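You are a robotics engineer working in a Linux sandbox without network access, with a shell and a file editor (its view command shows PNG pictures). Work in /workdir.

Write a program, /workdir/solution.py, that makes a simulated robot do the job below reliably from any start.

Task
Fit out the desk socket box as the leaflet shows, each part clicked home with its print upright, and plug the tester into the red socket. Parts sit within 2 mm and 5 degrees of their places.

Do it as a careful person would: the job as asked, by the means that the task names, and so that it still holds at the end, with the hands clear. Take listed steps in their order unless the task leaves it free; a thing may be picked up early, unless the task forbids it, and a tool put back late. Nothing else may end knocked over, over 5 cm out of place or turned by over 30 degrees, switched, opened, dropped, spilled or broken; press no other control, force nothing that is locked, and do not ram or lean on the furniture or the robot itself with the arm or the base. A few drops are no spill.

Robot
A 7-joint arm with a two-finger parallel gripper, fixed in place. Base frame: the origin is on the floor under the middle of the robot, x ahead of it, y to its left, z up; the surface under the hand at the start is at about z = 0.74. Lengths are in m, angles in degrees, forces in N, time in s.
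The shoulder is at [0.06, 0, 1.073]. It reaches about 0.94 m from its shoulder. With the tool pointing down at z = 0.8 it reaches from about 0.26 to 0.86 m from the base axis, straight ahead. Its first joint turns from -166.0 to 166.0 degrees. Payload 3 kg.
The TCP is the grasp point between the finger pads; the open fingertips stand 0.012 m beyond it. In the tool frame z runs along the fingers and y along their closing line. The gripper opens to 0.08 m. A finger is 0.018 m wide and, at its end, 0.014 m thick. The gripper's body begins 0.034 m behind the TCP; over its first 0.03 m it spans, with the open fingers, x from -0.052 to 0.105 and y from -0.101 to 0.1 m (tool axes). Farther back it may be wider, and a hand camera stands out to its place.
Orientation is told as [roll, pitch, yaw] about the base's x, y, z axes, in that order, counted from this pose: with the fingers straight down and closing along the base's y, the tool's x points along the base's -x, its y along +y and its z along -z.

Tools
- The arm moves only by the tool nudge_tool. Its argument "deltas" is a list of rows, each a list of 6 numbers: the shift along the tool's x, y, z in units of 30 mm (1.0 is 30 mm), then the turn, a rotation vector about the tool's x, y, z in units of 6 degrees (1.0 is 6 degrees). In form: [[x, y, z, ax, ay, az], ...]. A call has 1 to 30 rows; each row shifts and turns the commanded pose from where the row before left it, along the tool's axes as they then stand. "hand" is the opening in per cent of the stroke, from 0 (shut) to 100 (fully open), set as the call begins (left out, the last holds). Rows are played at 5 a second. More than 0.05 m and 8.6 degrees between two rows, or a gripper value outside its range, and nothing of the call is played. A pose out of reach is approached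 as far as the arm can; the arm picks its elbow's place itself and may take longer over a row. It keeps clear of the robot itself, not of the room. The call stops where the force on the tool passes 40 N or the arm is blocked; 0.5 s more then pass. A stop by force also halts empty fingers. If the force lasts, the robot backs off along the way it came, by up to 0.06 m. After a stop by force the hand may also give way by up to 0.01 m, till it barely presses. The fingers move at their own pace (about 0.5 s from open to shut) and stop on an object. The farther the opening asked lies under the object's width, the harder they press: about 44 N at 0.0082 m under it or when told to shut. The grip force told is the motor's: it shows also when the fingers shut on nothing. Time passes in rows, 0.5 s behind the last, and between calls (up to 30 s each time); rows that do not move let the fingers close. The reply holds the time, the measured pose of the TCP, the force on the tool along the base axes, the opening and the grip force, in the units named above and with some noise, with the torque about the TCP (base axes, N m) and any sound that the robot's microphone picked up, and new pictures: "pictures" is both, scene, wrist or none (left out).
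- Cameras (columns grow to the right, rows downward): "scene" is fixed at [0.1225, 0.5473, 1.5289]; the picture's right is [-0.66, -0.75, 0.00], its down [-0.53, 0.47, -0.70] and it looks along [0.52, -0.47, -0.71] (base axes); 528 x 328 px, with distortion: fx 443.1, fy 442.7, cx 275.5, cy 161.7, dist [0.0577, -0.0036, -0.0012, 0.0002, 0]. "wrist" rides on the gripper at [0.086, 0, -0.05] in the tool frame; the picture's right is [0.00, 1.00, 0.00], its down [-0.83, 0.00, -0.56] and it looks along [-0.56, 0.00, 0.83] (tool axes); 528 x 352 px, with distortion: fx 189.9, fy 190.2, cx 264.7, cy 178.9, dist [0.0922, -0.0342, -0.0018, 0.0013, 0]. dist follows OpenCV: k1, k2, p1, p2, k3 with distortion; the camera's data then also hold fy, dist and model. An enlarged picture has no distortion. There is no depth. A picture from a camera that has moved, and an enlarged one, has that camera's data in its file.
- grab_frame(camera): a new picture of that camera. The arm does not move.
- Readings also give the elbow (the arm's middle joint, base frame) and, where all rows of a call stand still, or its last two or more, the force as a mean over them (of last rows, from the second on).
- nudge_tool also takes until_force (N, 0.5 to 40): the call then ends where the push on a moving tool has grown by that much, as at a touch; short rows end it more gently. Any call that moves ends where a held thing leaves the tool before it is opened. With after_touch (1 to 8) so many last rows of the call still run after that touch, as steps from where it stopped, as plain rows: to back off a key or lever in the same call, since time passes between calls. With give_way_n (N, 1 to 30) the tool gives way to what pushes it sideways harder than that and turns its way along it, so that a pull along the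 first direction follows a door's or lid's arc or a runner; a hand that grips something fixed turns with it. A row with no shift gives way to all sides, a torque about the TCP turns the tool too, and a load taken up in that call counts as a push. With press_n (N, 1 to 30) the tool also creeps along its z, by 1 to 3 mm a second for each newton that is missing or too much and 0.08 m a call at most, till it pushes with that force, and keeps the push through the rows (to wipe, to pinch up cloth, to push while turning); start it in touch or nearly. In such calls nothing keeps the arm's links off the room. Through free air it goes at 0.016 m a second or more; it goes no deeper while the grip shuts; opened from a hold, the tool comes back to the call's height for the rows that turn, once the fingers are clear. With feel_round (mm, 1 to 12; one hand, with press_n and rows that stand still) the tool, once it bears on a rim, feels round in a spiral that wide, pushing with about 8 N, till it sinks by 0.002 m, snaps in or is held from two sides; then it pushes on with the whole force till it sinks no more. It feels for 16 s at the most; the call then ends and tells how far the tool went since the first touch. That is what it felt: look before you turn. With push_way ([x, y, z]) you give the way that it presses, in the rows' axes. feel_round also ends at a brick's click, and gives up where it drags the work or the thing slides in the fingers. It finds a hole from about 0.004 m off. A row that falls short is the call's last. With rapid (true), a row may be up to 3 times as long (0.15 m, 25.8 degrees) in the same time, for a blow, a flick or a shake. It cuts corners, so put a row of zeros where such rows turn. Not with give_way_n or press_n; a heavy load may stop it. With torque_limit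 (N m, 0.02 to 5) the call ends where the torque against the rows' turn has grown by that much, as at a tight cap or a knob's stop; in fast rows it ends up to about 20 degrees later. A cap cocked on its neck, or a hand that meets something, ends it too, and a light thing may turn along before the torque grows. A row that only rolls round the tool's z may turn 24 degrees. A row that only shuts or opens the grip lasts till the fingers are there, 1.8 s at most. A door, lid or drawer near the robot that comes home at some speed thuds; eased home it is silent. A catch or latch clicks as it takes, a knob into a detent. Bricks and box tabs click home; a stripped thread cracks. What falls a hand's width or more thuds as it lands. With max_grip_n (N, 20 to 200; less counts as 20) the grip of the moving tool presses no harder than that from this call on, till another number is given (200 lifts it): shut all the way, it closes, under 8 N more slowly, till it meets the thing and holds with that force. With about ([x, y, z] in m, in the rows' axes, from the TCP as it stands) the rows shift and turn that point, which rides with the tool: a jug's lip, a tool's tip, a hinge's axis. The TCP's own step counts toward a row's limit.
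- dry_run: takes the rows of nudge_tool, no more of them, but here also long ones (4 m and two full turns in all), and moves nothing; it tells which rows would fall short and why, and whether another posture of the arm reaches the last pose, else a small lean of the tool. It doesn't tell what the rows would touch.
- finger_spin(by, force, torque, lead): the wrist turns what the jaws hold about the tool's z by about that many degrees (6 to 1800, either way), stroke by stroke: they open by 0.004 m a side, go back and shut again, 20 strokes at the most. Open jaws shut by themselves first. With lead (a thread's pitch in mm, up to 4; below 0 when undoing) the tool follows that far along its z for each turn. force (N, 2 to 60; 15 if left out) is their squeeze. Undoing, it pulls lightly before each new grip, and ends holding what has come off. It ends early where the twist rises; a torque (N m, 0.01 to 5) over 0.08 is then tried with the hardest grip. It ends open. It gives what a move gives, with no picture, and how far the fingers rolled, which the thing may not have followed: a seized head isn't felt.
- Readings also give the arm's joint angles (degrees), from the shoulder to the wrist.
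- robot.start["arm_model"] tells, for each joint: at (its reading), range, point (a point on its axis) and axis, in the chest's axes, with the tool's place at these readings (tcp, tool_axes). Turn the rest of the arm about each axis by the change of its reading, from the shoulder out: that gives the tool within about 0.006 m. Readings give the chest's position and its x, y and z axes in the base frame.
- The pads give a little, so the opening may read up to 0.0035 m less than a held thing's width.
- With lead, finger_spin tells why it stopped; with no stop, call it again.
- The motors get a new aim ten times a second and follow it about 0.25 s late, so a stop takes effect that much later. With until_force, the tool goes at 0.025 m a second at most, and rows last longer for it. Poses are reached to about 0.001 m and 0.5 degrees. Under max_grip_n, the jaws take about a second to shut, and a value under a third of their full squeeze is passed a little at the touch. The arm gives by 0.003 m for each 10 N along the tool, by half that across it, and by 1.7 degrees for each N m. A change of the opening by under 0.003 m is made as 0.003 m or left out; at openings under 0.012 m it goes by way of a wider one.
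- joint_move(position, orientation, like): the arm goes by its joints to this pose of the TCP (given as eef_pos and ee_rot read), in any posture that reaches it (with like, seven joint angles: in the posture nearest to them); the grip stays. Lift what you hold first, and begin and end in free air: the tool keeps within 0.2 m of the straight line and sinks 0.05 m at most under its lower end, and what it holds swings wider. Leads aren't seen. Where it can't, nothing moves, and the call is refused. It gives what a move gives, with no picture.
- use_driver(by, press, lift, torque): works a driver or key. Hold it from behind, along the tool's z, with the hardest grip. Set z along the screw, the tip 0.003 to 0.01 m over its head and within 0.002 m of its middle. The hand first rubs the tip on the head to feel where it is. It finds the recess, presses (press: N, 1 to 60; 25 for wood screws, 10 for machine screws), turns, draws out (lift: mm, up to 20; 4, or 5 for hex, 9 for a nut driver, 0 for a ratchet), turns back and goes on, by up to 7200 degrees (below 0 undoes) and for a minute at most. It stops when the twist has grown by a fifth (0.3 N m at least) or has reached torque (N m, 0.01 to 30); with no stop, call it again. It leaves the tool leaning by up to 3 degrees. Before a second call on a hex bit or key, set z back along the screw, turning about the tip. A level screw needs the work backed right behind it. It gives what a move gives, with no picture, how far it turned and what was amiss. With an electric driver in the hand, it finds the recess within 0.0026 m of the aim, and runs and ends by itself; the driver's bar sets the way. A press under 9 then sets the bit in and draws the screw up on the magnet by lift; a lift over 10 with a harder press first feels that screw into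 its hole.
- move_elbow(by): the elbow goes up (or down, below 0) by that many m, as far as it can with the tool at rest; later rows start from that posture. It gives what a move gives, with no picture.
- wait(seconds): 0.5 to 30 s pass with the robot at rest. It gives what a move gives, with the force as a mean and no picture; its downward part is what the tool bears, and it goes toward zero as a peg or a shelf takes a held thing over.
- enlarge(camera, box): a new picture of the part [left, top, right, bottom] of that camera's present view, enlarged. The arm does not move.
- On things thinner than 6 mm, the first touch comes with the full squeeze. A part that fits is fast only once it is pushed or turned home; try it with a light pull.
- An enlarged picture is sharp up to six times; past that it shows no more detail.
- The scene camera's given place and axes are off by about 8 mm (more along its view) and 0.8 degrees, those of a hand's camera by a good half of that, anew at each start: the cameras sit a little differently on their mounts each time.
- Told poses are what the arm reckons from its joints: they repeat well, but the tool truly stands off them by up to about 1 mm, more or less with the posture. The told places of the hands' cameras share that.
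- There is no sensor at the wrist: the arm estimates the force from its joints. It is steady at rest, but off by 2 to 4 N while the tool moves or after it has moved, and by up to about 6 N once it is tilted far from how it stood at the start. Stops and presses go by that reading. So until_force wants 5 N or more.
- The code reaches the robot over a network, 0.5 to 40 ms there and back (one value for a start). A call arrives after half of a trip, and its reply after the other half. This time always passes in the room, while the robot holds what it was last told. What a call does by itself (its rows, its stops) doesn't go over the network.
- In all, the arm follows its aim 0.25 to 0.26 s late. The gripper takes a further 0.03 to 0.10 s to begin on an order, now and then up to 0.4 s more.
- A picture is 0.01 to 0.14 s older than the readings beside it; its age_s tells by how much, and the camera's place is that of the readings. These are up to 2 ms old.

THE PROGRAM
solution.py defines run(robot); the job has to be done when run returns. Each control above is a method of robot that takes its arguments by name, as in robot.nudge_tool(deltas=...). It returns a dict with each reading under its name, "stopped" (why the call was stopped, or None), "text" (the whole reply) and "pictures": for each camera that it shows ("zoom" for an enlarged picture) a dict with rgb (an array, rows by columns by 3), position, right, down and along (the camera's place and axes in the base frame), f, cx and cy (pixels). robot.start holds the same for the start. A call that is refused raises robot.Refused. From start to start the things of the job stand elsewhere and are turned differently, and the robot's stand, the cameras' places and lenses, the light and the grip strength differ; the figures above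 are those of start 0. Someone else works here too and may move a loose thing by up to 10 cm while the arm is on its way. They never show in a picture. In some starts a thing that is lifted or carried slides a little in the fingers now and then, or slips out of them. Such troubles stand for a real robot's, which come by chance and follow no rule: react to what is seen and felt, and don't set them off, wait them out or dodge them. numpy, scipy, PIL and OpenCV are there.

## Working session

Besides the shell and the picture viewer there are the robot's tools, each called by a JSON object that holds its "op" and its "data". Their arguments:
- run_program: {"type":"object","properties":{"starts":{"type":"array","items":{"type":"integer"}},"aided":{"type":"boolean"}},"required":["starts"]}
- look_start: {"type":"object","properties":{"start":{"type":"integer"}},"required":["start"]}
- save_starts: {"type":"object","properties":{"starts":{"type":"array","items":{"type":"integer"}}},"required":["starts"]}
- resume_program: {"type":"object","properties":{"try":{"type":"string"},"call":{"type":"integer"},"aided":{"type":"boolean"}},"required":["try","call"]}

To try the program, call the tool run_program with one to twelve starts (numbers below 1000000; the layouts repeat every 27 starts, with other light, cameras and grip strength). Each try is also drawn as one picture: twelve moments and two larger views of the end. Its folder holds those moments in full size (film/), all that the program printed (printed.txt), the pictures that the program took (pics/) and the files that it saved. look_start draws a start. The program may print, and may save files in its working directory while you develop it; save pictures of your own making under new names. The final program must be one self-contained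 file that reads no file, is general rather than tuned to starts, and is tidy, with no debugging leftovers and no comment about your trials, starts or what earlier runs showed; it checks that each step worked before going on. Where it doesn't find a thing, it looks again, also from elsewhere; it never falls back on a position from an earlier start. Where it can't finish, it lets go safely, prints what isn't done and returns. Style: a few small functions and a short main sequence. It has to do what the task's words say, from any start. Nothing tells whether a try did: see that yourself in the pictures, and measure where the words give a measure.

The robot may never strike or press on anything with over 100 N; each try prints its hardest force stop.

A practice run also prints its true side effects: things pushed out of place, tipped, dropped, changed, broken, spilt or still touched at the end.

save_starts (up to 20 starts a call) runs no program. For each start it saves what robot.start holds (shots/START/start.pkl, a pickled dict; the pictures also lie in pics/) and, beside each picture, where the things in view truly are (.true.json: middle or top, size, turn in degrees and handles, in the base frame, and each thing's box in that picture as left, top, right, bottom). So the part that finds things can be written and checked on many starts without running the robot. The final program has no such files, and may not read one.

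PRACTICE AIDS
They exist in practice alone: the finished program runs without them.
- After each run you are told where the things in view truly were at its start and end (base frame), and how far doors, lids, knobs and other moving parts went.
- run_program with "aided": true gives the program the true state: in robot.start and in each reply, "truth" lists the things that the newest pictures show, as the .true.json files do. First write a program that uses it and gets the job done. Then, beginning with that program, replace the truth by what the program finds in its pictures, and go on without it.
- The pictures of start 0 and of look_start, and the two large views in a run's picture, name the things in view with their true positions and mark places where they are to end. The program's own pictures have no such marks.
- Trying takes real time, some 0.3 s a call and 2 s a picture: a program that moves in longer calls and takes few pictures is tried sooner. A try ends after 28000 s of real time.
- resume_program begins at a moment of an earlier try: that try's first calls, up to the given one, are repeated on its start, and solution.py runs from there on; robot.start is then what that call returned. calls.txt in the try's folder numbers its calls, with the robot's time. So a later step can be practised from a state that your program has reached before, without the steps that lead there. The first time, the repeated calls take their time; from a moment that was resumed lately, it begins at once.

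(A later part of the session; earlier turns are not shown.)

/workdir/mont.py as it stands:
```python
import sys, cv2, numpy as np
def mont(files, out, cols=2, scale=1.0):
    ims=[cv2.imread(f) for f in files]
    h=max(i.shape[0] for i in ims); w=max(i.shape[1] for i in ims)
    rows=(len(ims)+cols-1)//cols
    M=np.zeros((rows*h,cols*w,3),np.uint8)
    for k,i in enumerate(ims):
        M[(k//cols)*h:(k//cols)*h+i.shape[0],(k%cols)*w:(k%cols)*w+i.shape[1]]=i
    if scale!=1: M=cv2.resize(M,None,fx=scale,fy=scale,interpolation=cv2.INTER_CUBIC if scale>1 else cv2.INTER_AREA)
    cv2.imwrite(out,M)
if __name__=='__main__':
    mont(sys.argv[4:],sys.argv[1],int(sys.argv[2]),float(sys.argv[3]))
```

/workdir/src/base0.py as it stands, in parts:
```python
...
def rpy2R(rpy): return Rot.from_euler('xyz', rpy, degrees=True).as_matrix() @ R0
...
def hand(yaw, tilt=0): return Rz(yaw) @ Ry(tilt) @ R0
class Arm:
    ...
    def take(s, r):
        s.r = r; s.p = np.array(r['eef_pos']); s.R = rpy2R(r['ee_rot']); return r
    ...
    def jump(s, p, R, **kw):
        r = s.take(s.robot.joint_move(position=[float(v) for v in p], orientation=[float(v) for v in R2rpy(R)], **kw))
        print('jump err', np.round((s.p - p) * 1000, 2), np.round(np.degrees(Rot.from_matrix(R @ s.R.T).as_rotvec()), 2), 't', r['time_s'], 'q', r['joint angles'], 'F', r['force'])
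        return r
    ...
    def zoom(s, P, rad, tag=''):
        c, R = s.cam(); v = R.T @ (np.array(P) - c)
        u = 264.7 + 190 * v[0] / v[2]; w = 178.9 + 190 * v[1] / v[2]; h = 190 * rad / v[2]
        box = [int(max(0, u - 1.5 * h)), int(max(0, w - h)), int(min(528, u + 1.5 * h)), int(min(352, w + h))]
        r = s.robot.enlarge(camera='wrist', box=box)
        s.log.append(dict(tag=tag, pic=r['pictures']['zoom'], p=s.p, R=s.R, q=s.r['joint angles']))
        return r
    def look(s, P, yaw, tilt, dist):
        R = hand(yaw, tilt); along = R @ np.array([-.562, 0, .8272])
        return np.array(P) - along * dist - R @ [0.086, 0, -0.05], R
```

View /workdir/tmp/a.png

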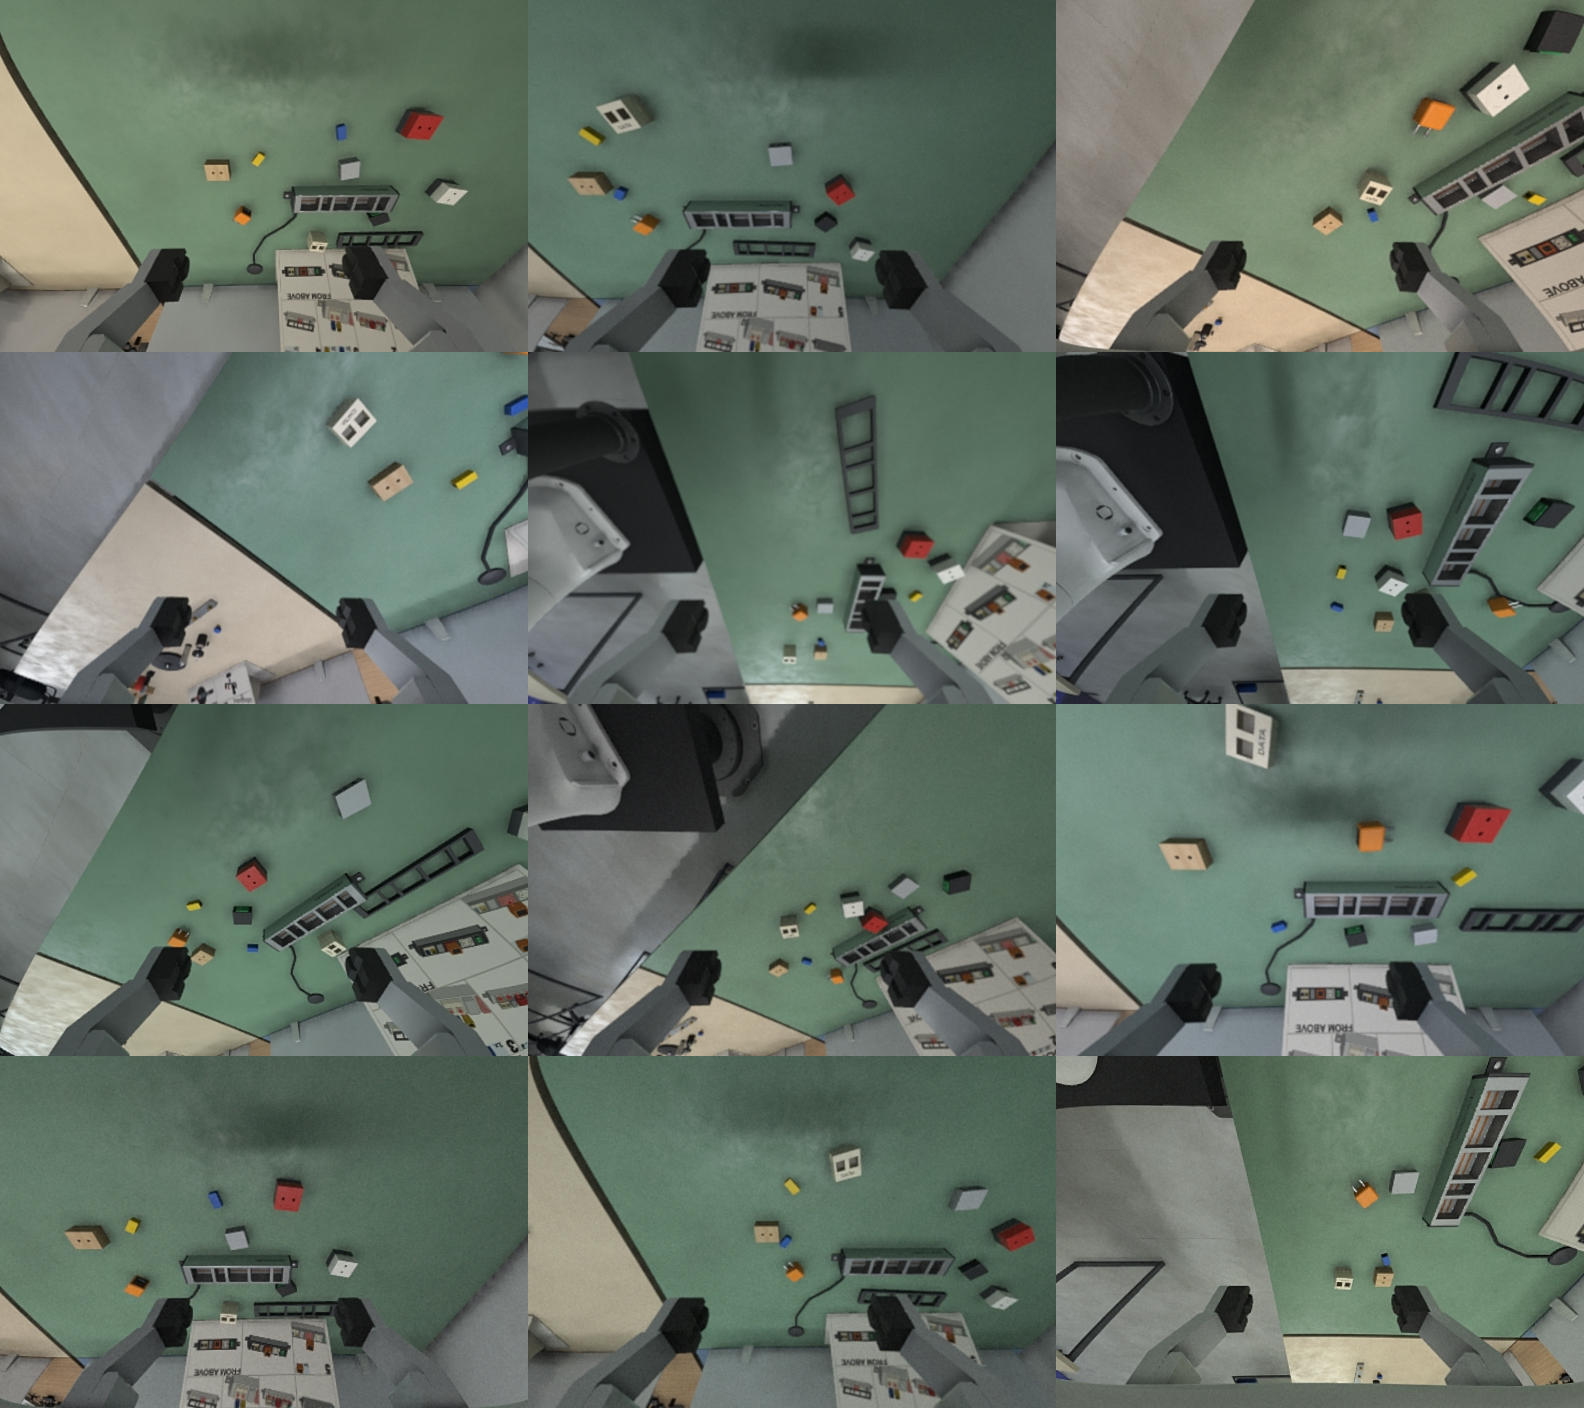

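```bash
cd /workdir; cat > src/kin0.py <<'EOF'
def rodrigues(axis, angle):
    K = np.cross(np.eye(3), axis)
    return np.eye(3) + np.sin(angle)[:, None, None] * K + (1 - np.cos(angle))[:, None, None] * (K @ K)
class Kin:
    def __init__(s, start):
        m = start['arm_model']; C = np.array(start['chest axes']).T; o = np.array(start['chest position'])
        s.at = np.radians(m['at']); s.lo, s.hi = np.radians(m['range']).T
        s.pt = np.array(m['point']) @ C.T + o; s.ax = np.array(m['axis']) @ C.T
        s.ax /= np.linalg.norm(s.ax, axis=1)[:, None]
        s.p0 = np.array(start['eef_pos']); s.R0 = rpy2R(start['ee_rot'])
    def fk(s, q):
        n = len(q); R = np.tile(np.eye(3), (n, 1, 1)); t = np.zeros((n, 3)); P = []; A = []
        for j in range(7):
            P.append(R @ s.pt[j] + t); A.append(R @ s.ax[j])
            R = R @ rodrigues(s.ax[j], q[:, j] - s.at[j]); t = P[-1] - R @ s.pt[j]
        return R @ s.p0 + t, R @ s.R0, np.stack(P, 1), np.stack(A, 1)
    def ik(s, p, R, q0=None, iters=60):
        p = np.atleast_2d(p); R = R.reshape(-1, 3, 3); n = len(p)
        az = np.arctan2(p[:, 1] - s.pt[0, 1], p[:, 0] - s.pt[0, 0])
        if q0 is None:
            yaw = np.arctan2(-R[:, 0, 1], R[:, 1, 1])
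            q = np.tile(np.radians([0, 30, 0, 100, 0, 60, 0.]), (n, 1)); q[:, 0] = az
            mid = (s.lo[6] + s.hi[6]) / 2
            q[:, 6] = (az - yaw - mid + np.pi) % (2 * np.pi) - np.pi + mid
        else: q = np.broadcast_to(np.radians(q0), (n, 7)).copy()
        m = np.radians(6)
        for i in range(iters):
            pp, RR, P, A = s.fk(q)
            e = np.c_[p - pp, 0.3 * Rot.from_matrix(R @ RR.transpose(0, 2, 1)).as_rotvec()]
            J = np.concatenate([np.cross(A, pp[:, None] - P), 0.3 * A], 2).transpose(0, 2, 1)
            g = np.zeros((n, 7)); g[:, 2] = -0.2 * q[:, 2] * (i < iters - 10)
            lam = 1e-5 + 0.05 * (e ** 2).sum(1)
            dq = g + (J.transpose(0, 2, 1) @ np.linalg.solve(J @ J.transpose(0, 2, 1) + lam[:, None, None] * np.eye(6), (e - (J @ g[..., None])[..., 0])[..., None]))[..., 0]
            dq *= np.minimum(1, 0.3 / (np.abs(dq).max(1) + 1e-9))[:, None]
            lo = s.lo + m; lo[3] = np.radians(30)
            q = np.clip(q + dq, lo, s.hi - m)
        return np.degrees(q), np.linalg.norm(e, axis=1)
def goto(A, K, p, R):
    q, e = K.ik(p, R)
    if e[0] > 1e-3: print('no ik', p, e); return False
    try: A.jump(p, R, like=[float(v) for v in q[0]])
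    except A.robot.Refused as ex: print('refused', ex); return False
    print('   planned', np.round(q[0], 1)); return True
EOF
cat src/base0.py src/kin0.py > solution.py; cat >> solution.py <<'EOF'
def run(robot):
    A = Arm(robot); K = Kin(robot.start)
    B = np.array([0.675,0.17,0.78])
    for yaw, tilt, d in [(0,34,0.2),(0,0,0.2),(90,10,0.2),(180,10,0.2),(-90,10,0.2),(45,-20,0.22),(135,34,0.2),(0,-25,0.22)]:
        p, R = A.look(B, yaw, tilt, d)
        if goto(A, K, p, R):
            A.zoom(B, 0.10, 'box'); 
            if yaw in (0,):
                A.zoom(B+[0,0.075,0], 0.05, 'box');A.zoom(B+[0,-0.075,0], 0.05, 'box')
    W = np.array([0.56,-0.15,0.77])
    for yaw, tilt, d in [(0,34,0.16),(45,0,0.17),(-90,0,0.17)]:
        p, R = A.look(W, yaw, tilt, d)
        if goto(A, K, p, R): A.zoom(W, 0.05, 'block')
    L = np.array([0.994, 0.194, 0.873])
    p, R = A.look(L, 0, -25, 0.33)
    if goto(A, K, p, R):
        A.zoom(L, 0.17, 'leaflet')
        for dy, dz in [(-0.12,-0.05),(0,-0.05),(-0.05,0.04),(0.12,-0.05)]: A.zoom(L+[dz*0.6,dy,dz], 0.05, 'leaflet')
    # the hand in the scene camera
    sc = robot.start['pictures']['scene']
    P = sc['position'] + sc['along']*0.55
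    print(P)
    for yaw, tilt, hnd in [(50,0,100),(140,0,100),(50,0,0)]:
        R = hand(yaw, tilt)
        if yaw == 50: R = Rot.from_rotvec(sc['right']*np.radians(-40)).as_matrix() @ R
        if goto(A, K, P+[0,0,-0.08], R):
            A.take(robot.nudge_tool(deltas=[[0]*6]*3, hand=hnd))
            for box in ([140,0,420,260],[220,130,340,240]):
                r = robot.enlarge(camera='scene', box=box)
                A.log.append(dict(tag='hand', pic=r['pictures']['zoom'], p=A.p, R=A.R, w=A.r['grip_width']))
    pickle.dump(A.log, open('log.pkl', 'wb'))
EOF
```

```text
(no output)
```

{"op": "run_program", "data": {"starts": [0]}}

```text
start 0: the program ran to its end; ended at 47 s after 42 calls; force stops 0; side effects: none; picture: runs/005_start0/film.png
truly, at the start (base frame, m): white socket module middle [0.642, 0.388, 0.761], turned 168.0 degrees; red socket module middle [0.472, 0.25, 0.761], turned 83.0 degrees; switch module middle [0.74, 0.266, 0.751], turned 31.0 degrees; charger module middle [0.578, 0.148, 0.751], turned 102.0 degrees; data module middle [0.836, 0.106, 0.761], turned -99.0 degrees; yellow network jack middle [0.548, -0.067, 0.747], turned 144.0 degrees; blue network jack middle [0.488, 0.111, 0.747], turned -164.0 degrees; socket box bezel middle [0.844, 0.3, 0.746], turned 92.0 degrees; socket tester middle [0.731, -0.123, 0.757], turned -131.0 degrees
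truly, at the end (base frame, m): white socket module middle [0.642, 0.388, 0.761], turned 168.0 degrees; red socket module middle [0.472, 0.25, 0.761], turned 83.0 degrees; switch module middle [0.74, 0.266, 0.751], turned 31.0 degrees; charger module middle [0.578, 0.148, 0.751], turned 102.0 degrees; data module middle [0.836, 0.106, 0.761], turned -99.0 degrees; yellow network jack middle [0.548, -0.067, 0.747], turned 144.0 degrees; blue network jack middle [0.488, 0.111, 0.747], turned -164.0 degrees; socket box bezel middle [0.844, 0.3, 0.746], turned 92.0 degrees; socket tester middle [0.731, -0.123, 0.757], turned -131.0 degrees
16.3] F [-0.8, -1.8, -0.5]
   planned [ 16.1  23.9  -0.  113.3  -0.   42.8  16.2]
jump err [ 0.5  -0.05  0.43] [-0.1  -0.2  -0.27] t 5.2 q [16.3, 28.6, 0.7, 104.5, -12.6, 50.7, -65.0] F [-0.3, -0.3, 0.0]
   planned [ 1.700e+01  2.850e+01 -1.000e-01  1.047e+02 -1.240e+01  5.040e+01
 -6.480e+01]
jump err [-0.45  0.3  -0.27] [-0.   0.2 -0.1] t 8.2 q [15.6, 25.1, 0.0, 114.1, -5.3, 31.1, -160.2] F [1.2, -1.2, 0.6]
   planned [ 1.560e+01  2.510e+01 -1.000e-01  1.140e+02 -5.000e+00  3.130e+01
 -1.603e+02]
jump err [-0.3  -0.25 -0.57] [-0.1  -0.1  -0.22] t 14.8 q [15.9, 26.9, -1.8, 108.7, 15.7, 43.1, 92.8] F [0.4, -1.4, 0.5]
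   planned [1.420e+01 2.690e+01 1.000e-01 1.087e+02 1.430e+01 4.290e+01 9.390e+01]
jump err [-0.17 -0.17  0.35] [ 0.14 -0.    0.03] t 19.3 q [9.4, 15.5, 3.0, 132.7, 33.8, 17.7, -63.7] F [-1.2, -3.1, 0.9]
   planned [ 12.2  15.6   0.3 132.5  35.7  18.1 -65.2]
jump err [-0.23 -0.37  0.13] [-0.01 -0.13 -0.04] t 22.1 q [24.0, 23.9, -0.3, 117.2, -54.9, 39.4, -67.4] F [-1.7, -1.9, 0.6]
   planned [ 23.9  23.9  -0.2 117.3 -55.1  39.3 -67.1]
jump err [0.29 0.   0.09] [ 0.09 -0.2   0.04] t 26.0 q [15.2, 15.0, -2.6, 137.1, -52.9, 6.0, 64.6] F [0.1, -1.4, 0.0]
   planned [ 14.   15.1  -1.6 136.9 -54.3   6.1  65.8]
jump err [ 0.4  -0.1  -0.26] [ 0.08 -0.1   0.04] t 28.5 q [-13.2, 39.9, 0.3, 93.3, -7.6, 80.4, -9.4] F [0.2, 2.1, -2.1]
   planned [-13.   39.8  -0.   93.4  -7.3  80.2  -9.5]
jump err [ 0.55 -0.15  0.08] [-0.07  0.21 -0.1 ] t 30.4 q [-18.7, 15.3, 1.0, 134.1, -0.4, 30.4, -62.5] F [0.2, -1.1, -1.8]
   planned [-17.6  15.3  -0.  134.1  -0.   30.6 -62.6]
jump err [0.1  0.26 0.58] [0.1 0.  0. ] t 34.4 q [-14.6, 15.5, -1.0, 133.7, 0.3, 30.8, 74.2] F [-0.3, -0.2, -0.9]
   planned [-15.7  15.5   0.  133.7   0.   30.8  74.3]
jump err [-0.12  0.5  -0.25] [0.09 0.3  0.04] t 36.6 q [15.4, 31.1, -0.1, 88.1, -10.8, 36.8, 22.6] F [1.3, -1.4, -0.2]
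   planned [ 15.3  31.2  -0.1  87.8 -10.6  37.3  22.4]
[0.410535 0.29133  1.13642 ]
jump err [-0.04  0.17 -0.42] [-0.14  0.23  0.02] t 38.8 q [22.0, -6.1, 3.5, 130.1, 37.8, 77.1, -40.4] F [-0.2, 1.8, -1.1]
   planned [ 25.6  -6.    0.  129.9  37.4  77.2 -39.9]
jump err [ 0.46 -0.23  0.08] [-0.08  0.06 -0.2 ] t 42.0 q [39.0, -14.8, 0.6, 137.2, 0.2, 57.5, -100.7] F [0.6, -1.0, -1.3]
   planned [  39.7  -14.8    0.   137.2   -0.    57.6 -100.2]
jump err [ 0.16  0.37 -0.02] [ 0.03 -0.04 -0.18] t 45.3 q [30.7, -5.9, -4.9, 129.8, 37.0, 77.1, -39.6] F [0.9, 0.2, -0.8]
   planned [ 25.6  -6.    0.  129.9  37.4  77.2 -39.9]
```

```bash
cd /workdir; python3 - <<'EOF'
import pickle,cv2,numpy as np
L=pickle.load(open('runs/005_start0/log.pkl','rb'))
import os; os.makedirs('tmp/l5',exist_ok=True)
for i,l in enumerate(L):
    cv2.imwrite(f'tmp/l5/{i:02d}.png',l['pic']['rgb'][...,::-1]); print(i,l['tag'],round(l['pic']['f']),end='; ')
EOF
python3 mont.py tmp/a.png 3 1 $(ls tmp/l5/*.png | head -15); python3 mont.py tmp/b.png 3 1 $(ls tmp/l5/*.png | tail -n +16)
```

```text
0 box 362; 1 box 706; 2 box 706; 3 box 362; 4 box 360; 5 box 360; 6 box 396; 7 box 362; 8 box 396; 9 box 778; 10 box 778; 11 block 570; 12 block 606; 13 block 606; 14 leaflet 351; 15 leaflet 1174; 16 leaflet 1171; 17 leaflet 1177; 18 leaflet 1174; 19 hand 563; 20 hand 1323; 21 hand 563; 22 hand 1323; 23 hand 563; 24 hand 1323; 
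```

View /workdir/tmp/a.png

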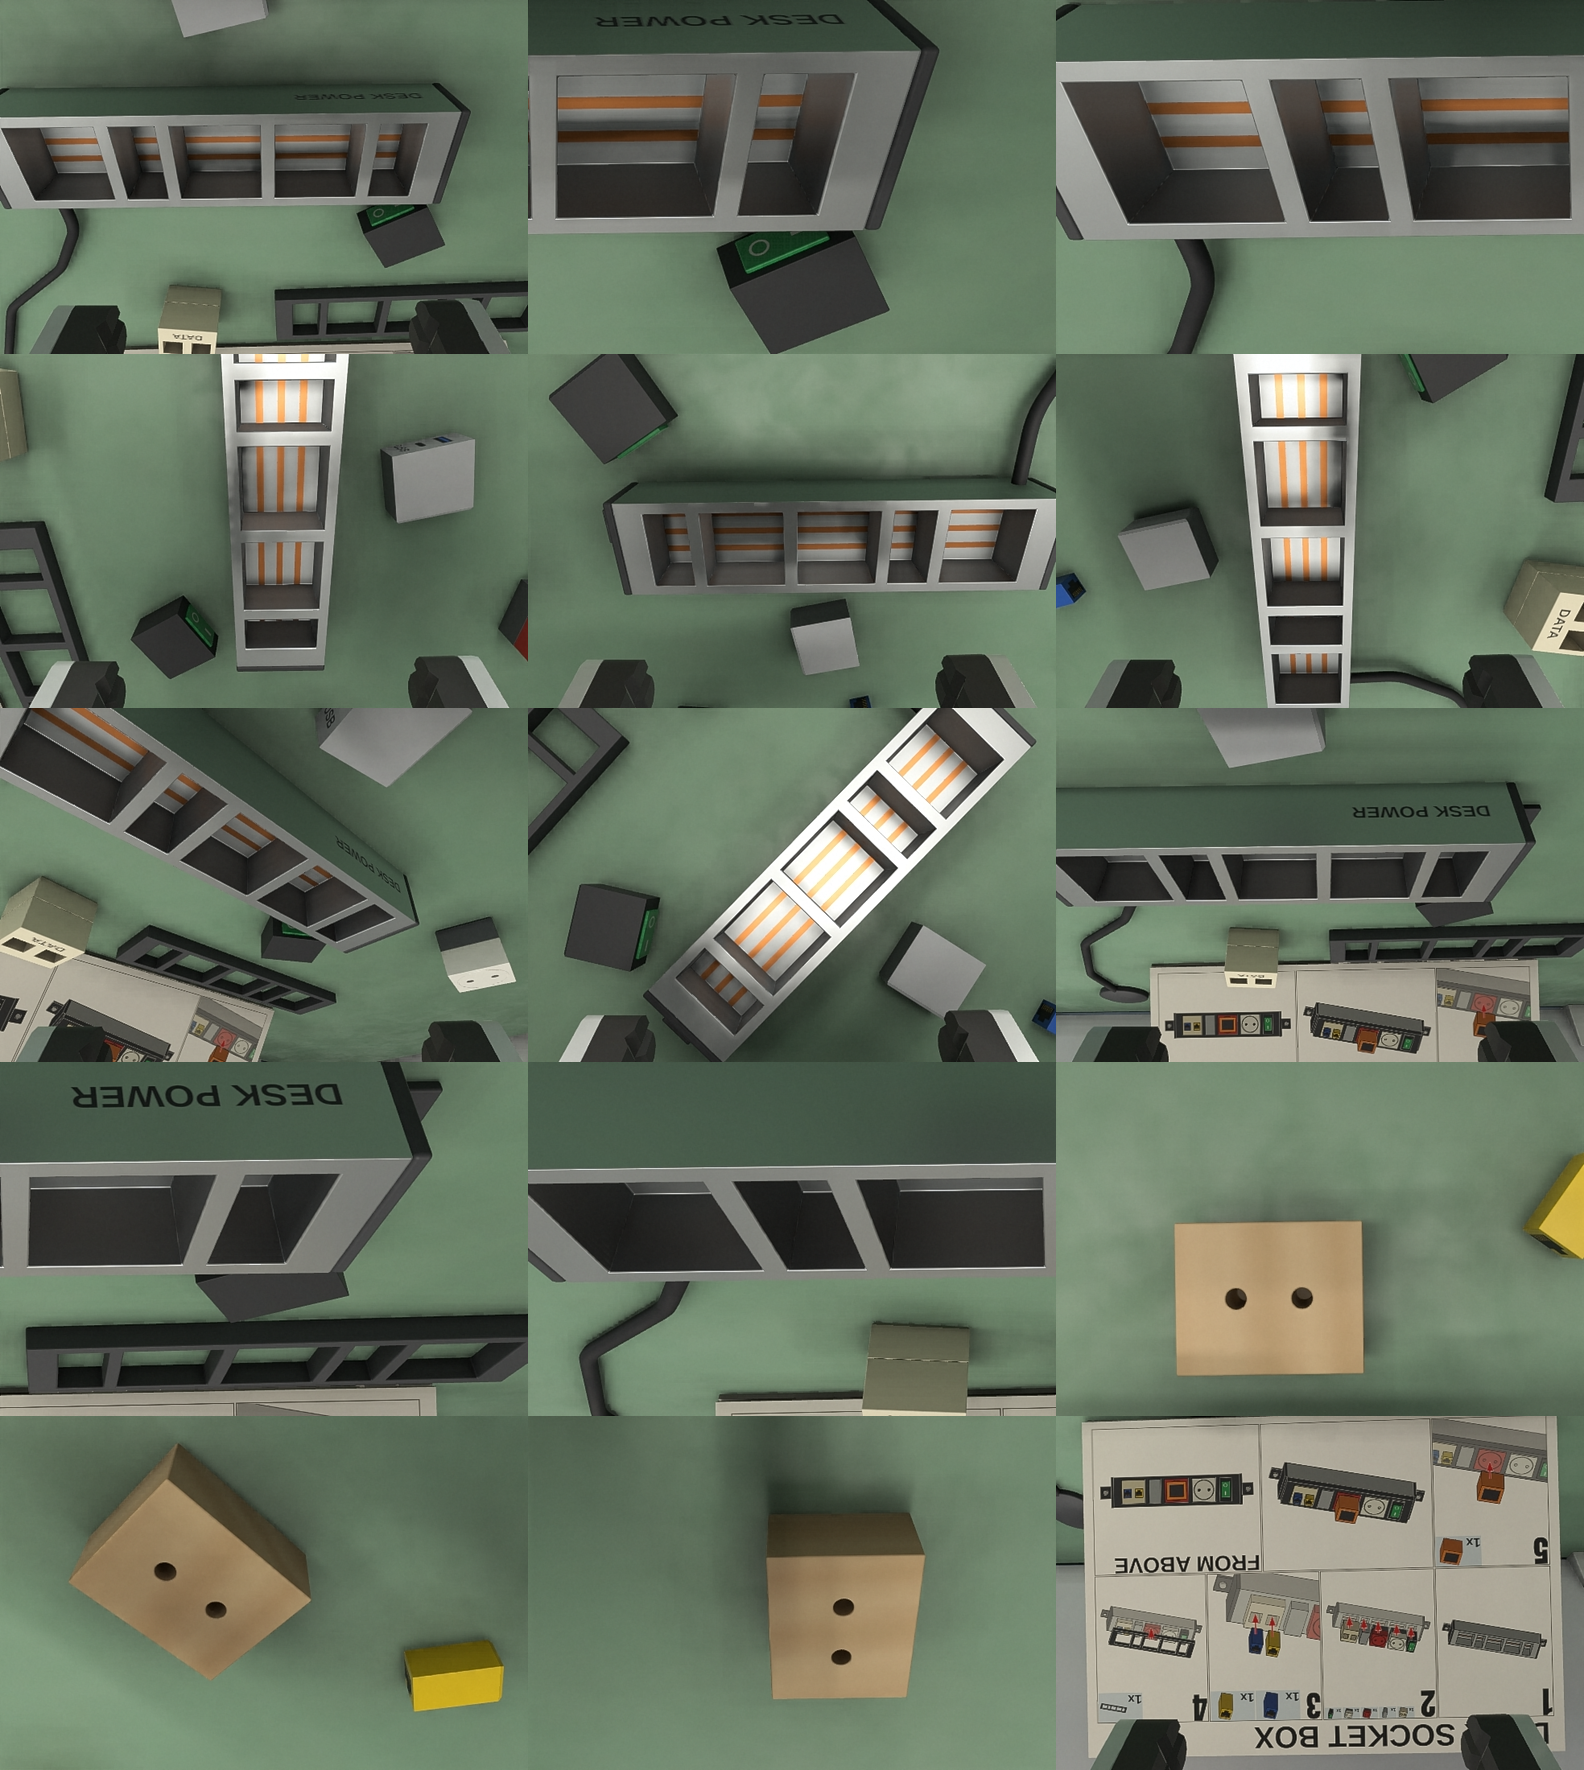

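View /workdir/tmp/b.png

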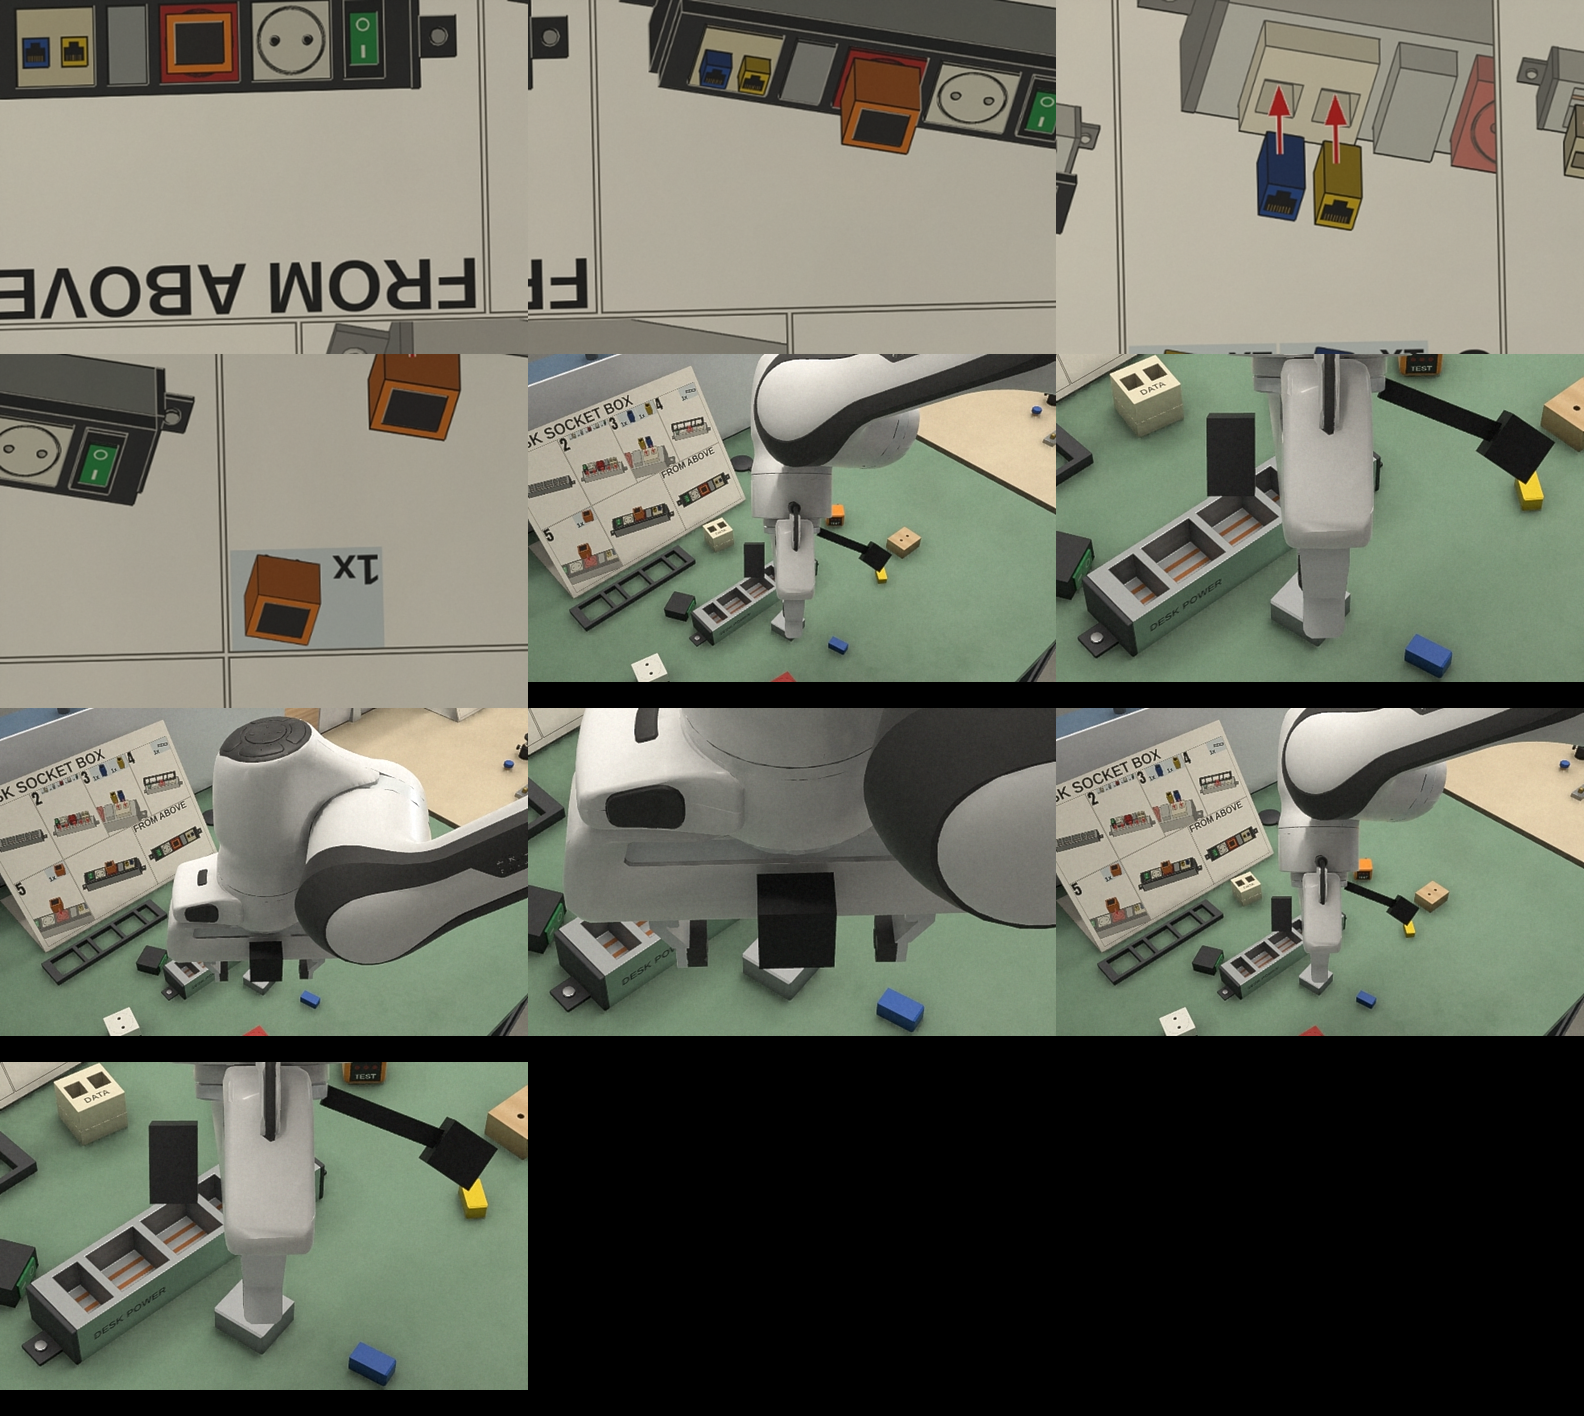

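```bash
cd /workdir
cat > meas.py <<'EOF'
# measurement by parametric edge bundle fit (dev only)
import numpy as np, pickle, cv2
from scipy.spatial.transform import Rotation as Rot
from scipy.optimize import least_squares
from scipy import ndimage as ndi
np.set_printoptions(precision=3,suppress=True,linewidth=200)
def tw(v):
    T=np.eye(4); T[:3,:3]=Rot.from_rotvec(v[3:]).as_matrix(); T[:3,3]=v[:3]; return T
def told(pic):
    T=np.eye(4); R=np.c_[pic['right'],pic['down'],pic['along']]; U,_,V=np.linalg.svd(R); T[:3,:3]=U@V; T[:3,3]=pic['position']; return T
def proj(pic,C,P):
    q=(P-C[:3,3])@C[:3,:3]; return q[...,:2]/q[...,2:]*pic['f']+[pic['cx'],pic['cy']]
def back(pic,C,uv,z):
    d=C[:3,:3]@np.r_[(np.array(uv)-[pic['cx'],pic['cy']])/pic['f'],1]; return C[:3,3]+d*(z-C[2,3])/d[2]
def samp(img,uv):
    return cv2.remap(img,uv[...,0].astype(np.float32),uv[...,1].astype(np.float32),cv2.INTER_LINEAR,borderMode=cv2.BORDER_REPLICATE)
def search(pic,uv,n,r):
    img=cv2.GaussianBlur(pic['rgb'].astype(np.float32),(0,0),0.6)
    s=np.arange(-r-1,r+1.01,0.5); t=np.c_[-n[:,1],n[:,0]]
    pr=sum(samp(img,uv[:,None]+s[None,:,None]*n[:,None]+k*t[:,None]) for k in(-2,-1,0,1,2))/5
    g=np.linalg.norm(pr[:,2:]-pr[:,:-2],axis=2); s=s[1:-1]
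    pk=(g[:,1:-1]>=g[:,2:])&(g[:,1:-1]>g[:,:-2])
    sc=pk*g[:,1:-1]*np.exp(-0.5*(s[1:-1]/(0.7*r))**2)
    i=sc.argmax(1)+1; a=np.arange(len(uv)); y0,y1,y2=g[a,i-1],g[a,i],g[a,i+1]
    d=s[i]+0.25*(y0-y2)/np.minimum(y0-2*y1+y2,-1e-6)
    return d,(y1>3)&(sc.max(1)>0)
def rect(x0,x1,y0,y1,z):
    c=[(x0,y0,z),(x1,y0,z),(x1,y1,z),(x0,y1,z)]; return [(c[i],c[(i+1)%4]) for i in range(4)]
def bundle(pics,fun,x0,prior,radii,draw=None,N=14):
    """fun(x,i)->(camera 4x4, segments (E,2,3) world)"""
    x=np.array(x0,float); x0=x.copy(); fr=np.linspace(0.12,0.88,N)[None,:,None]
    def pts(x,i):
        C,S=fun(x,i); S=np.array(S); P=S[:,None,0]*(1-fr)+S[:,None,1]*fr
        uv=proj(pics[i],C,P); t=uv[:,-1]-uv[:,0]; t/=np.linalg.norm(t,axis=1)[:,None]+1e-9
        return uv.reshape(-1,2),np.repeat(np.c_[-t[:,1],t[:,0]],N,0)
    for r in radii:
        obs=[]
        for i,p in enumerate(pics):
            uv,n=pts(x,i); d,ok=search(p,np.clip(uv,-1e3,1e3),n,max(1.5,r*p['f']/400))
            h,w=p['rgb'].shape[:2]; ok&=(uv[:,0]>4)&(uv[:,0]<w-5)&(uv[:,1]>4)&(uv[:,1]<h-5)
            obs.append((uv+d[:,None]*n,n,ok))
        def res(x,split=False):
            out=[((pts(x,i)[0]-o[0])*o[1]).sum(1)[o[2]] for i,o in enumerate(obs)]
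            return out if split else np.r_[np.concatenate(out),(x-x0)/prior]
        x=least_squares(res,x,loss='cauchy',f_scale=max(0.4,r/5),x_scale=1e-3,max_nfev=15).x
    print('median px',[round(float(np.median(np.abs(o))),2) for o in res(x,True)])
    if draw:
        ims=[]
        for i,p in enumerate(pics):
            im=np.ascontiguousarray(p['rgb'][...,::-1]); C,S=fun(x,i)
            for a,b in proj(p,C,np.array(S)): cv2.line(im,tuple(np.int32(a*16)),tuple(np.int32(b*16)),(255,0,255),1,cv2.LINE_AA,4)
            ims.append(im)
        while len(ims)%3: ims.append(ims[0]*0)
        cv2.imwrite(draw,np.vstack([np.hstack(ims[k:k+3]) for k in range(0,len(ims),3)]))
    return x
EOF
cat > m1.py <<'EOF'
from meas import *
L=pickle.load(open('runs/005_start0/log.pkl','rb'))
pics=[l['pic'] for l in L if l['tag']=='box']
for z in (0.78,0.79):
  print(z,[back(pics[4],told(pics[4]),uv,z) for uv in [(642-528,512-354),(1035-528,512-354)]],[back(pics[3],told(pics[3]),uv,z) for uv in [(246,648-354)]], back(pics[0],told(pics[0]),(428,124),z),back(pics[0],told(pics[0]),(9,127),z))
p=pics[0]
for u,v in [(9,127),(98,126),(111,126),(158,126),(171,126),(260,125),(273,125),(364,124),(377,124),(428,124),(408,196),(440,113),(463,112),(470,111)]: print(back(p,told(p),(u,v),0.785))
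EOF
python3 m1.py
```

```text
0.78 [array([0.686, 0.253, 0.78 ]), array([0.686, 0.039, 0.78 ])] [array([0.686, 0.254, 0.78 ])] [0.642 0.253 0.78 ] [0.644 0.041 0.78 ]
0.79 [array([0.689, 0.249, 0.79 ]), array([0.69 , 0.047, 0.79 ])] [array([0.685, 0.245, 0.79 ])] [0.637 0.248 0.79 ] [0.639 0.049 0.79 ]
[0.642 0.045 0.785]
[0.641 0.089 0.785]
[0.641 0.095 0.785]
[0.641 0.118 0.785]
[0.641 0.125 0.785]
[0.64  0.168 0.785]
[0.64  0.175 0.785]
[0.64  0.219 0.785]
[0.64  0.225 0.785]
[0.64  0.25  0.785]
[0.684 0.25  0.785]
[0.634 0.255 0.785]
[0.633 0.266 0.785]
[0.633 0.269 0.785]
```

```bash
cd /workdir; cat > m1.py <<'EOF'
from meas import *
L=pickle.load(open('runs/005_start0/log.pkl','rb'))
pics=[l['pic'] for l in L if l['tag']=='box']
C0=[told(p) for p in pics]
Rb=Rot.from_euler('z',-90,degrees=True).as_matrix()
def fun(x,i):
    T=tw(np.r_[x[6:9],x[9:12]]); T[:3,:3]=T[:3,:3]@Rb
    S=[]
    e=np.r_[x[12:21],-x[12]]
    for k in range(5): S+=rect(e[2*k],e[2*k+1],-x[21],x[21],0)
    S+=rect(-x[22],x[22],-x[23],x[23],0)
    return C0[i]@tw(x[:6]),np.array(S)@T[:3,:3].T+T[:3,3]
e=np.cumsum([0,23.3,6,45.6,6,45.6,6,23.3,6,45.6]); e=(e-e[-1]/2)/1000
x0=np.r_[np.zeros(6),0.664,0.147,0.782,0,0,0,e[:9],0.0228,0.119,0.029]
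pr=np.r_[[0.01]*3,[0.02]*3,[1]*6,[1e-6]*12]
x=bundle(pics,fun,x0,pr,[7,6,5,4,3,3,2])
pr=np.r_[[0.01]*3,[0.02]*3,[1]*6,[1e-2]*12]
x=bundle(pics,fun,x,pr,[3,2,2,1.5,1.5],'tmp/a.png')
print(x[:6]*1000,x[6:9]*1000,np.degrees(x[9:12]),x[12:]*1000,np.diff(np.r_[x[12:21],-x[12]])*1000,sep='\n')
np.save('tmp/eye0.npy',x[:12])
EOF
time python3 m1.py
```

```text
median px [0.42, 0.8, 0.52, 0.34, 0.41, 0.28, 0.39, 0.21, 0.52, 0.56, 0.29]
median px [0.19, 0.64, 0.4, 0.22, 0.21, 0.23, 0.17, 0.19, 0.34, 0.26, 0.18]
[-0.224 -3.07   5.174 -8.533  1.688 14.046]
[664.425 146.179 779.488]
[0.106 0.076 0.022]
[-104.42   -81.544  -74.55   -29.545  -22.541   22.522   29.43    52.401   59.439   22.557  119.339   28.324]
[22.876  6.994 45.004  7.005 45.063  6.909 22.971  7.038 44.981]
real	0m2.949s
user	0m5.471s
sys	0m0.176s
```

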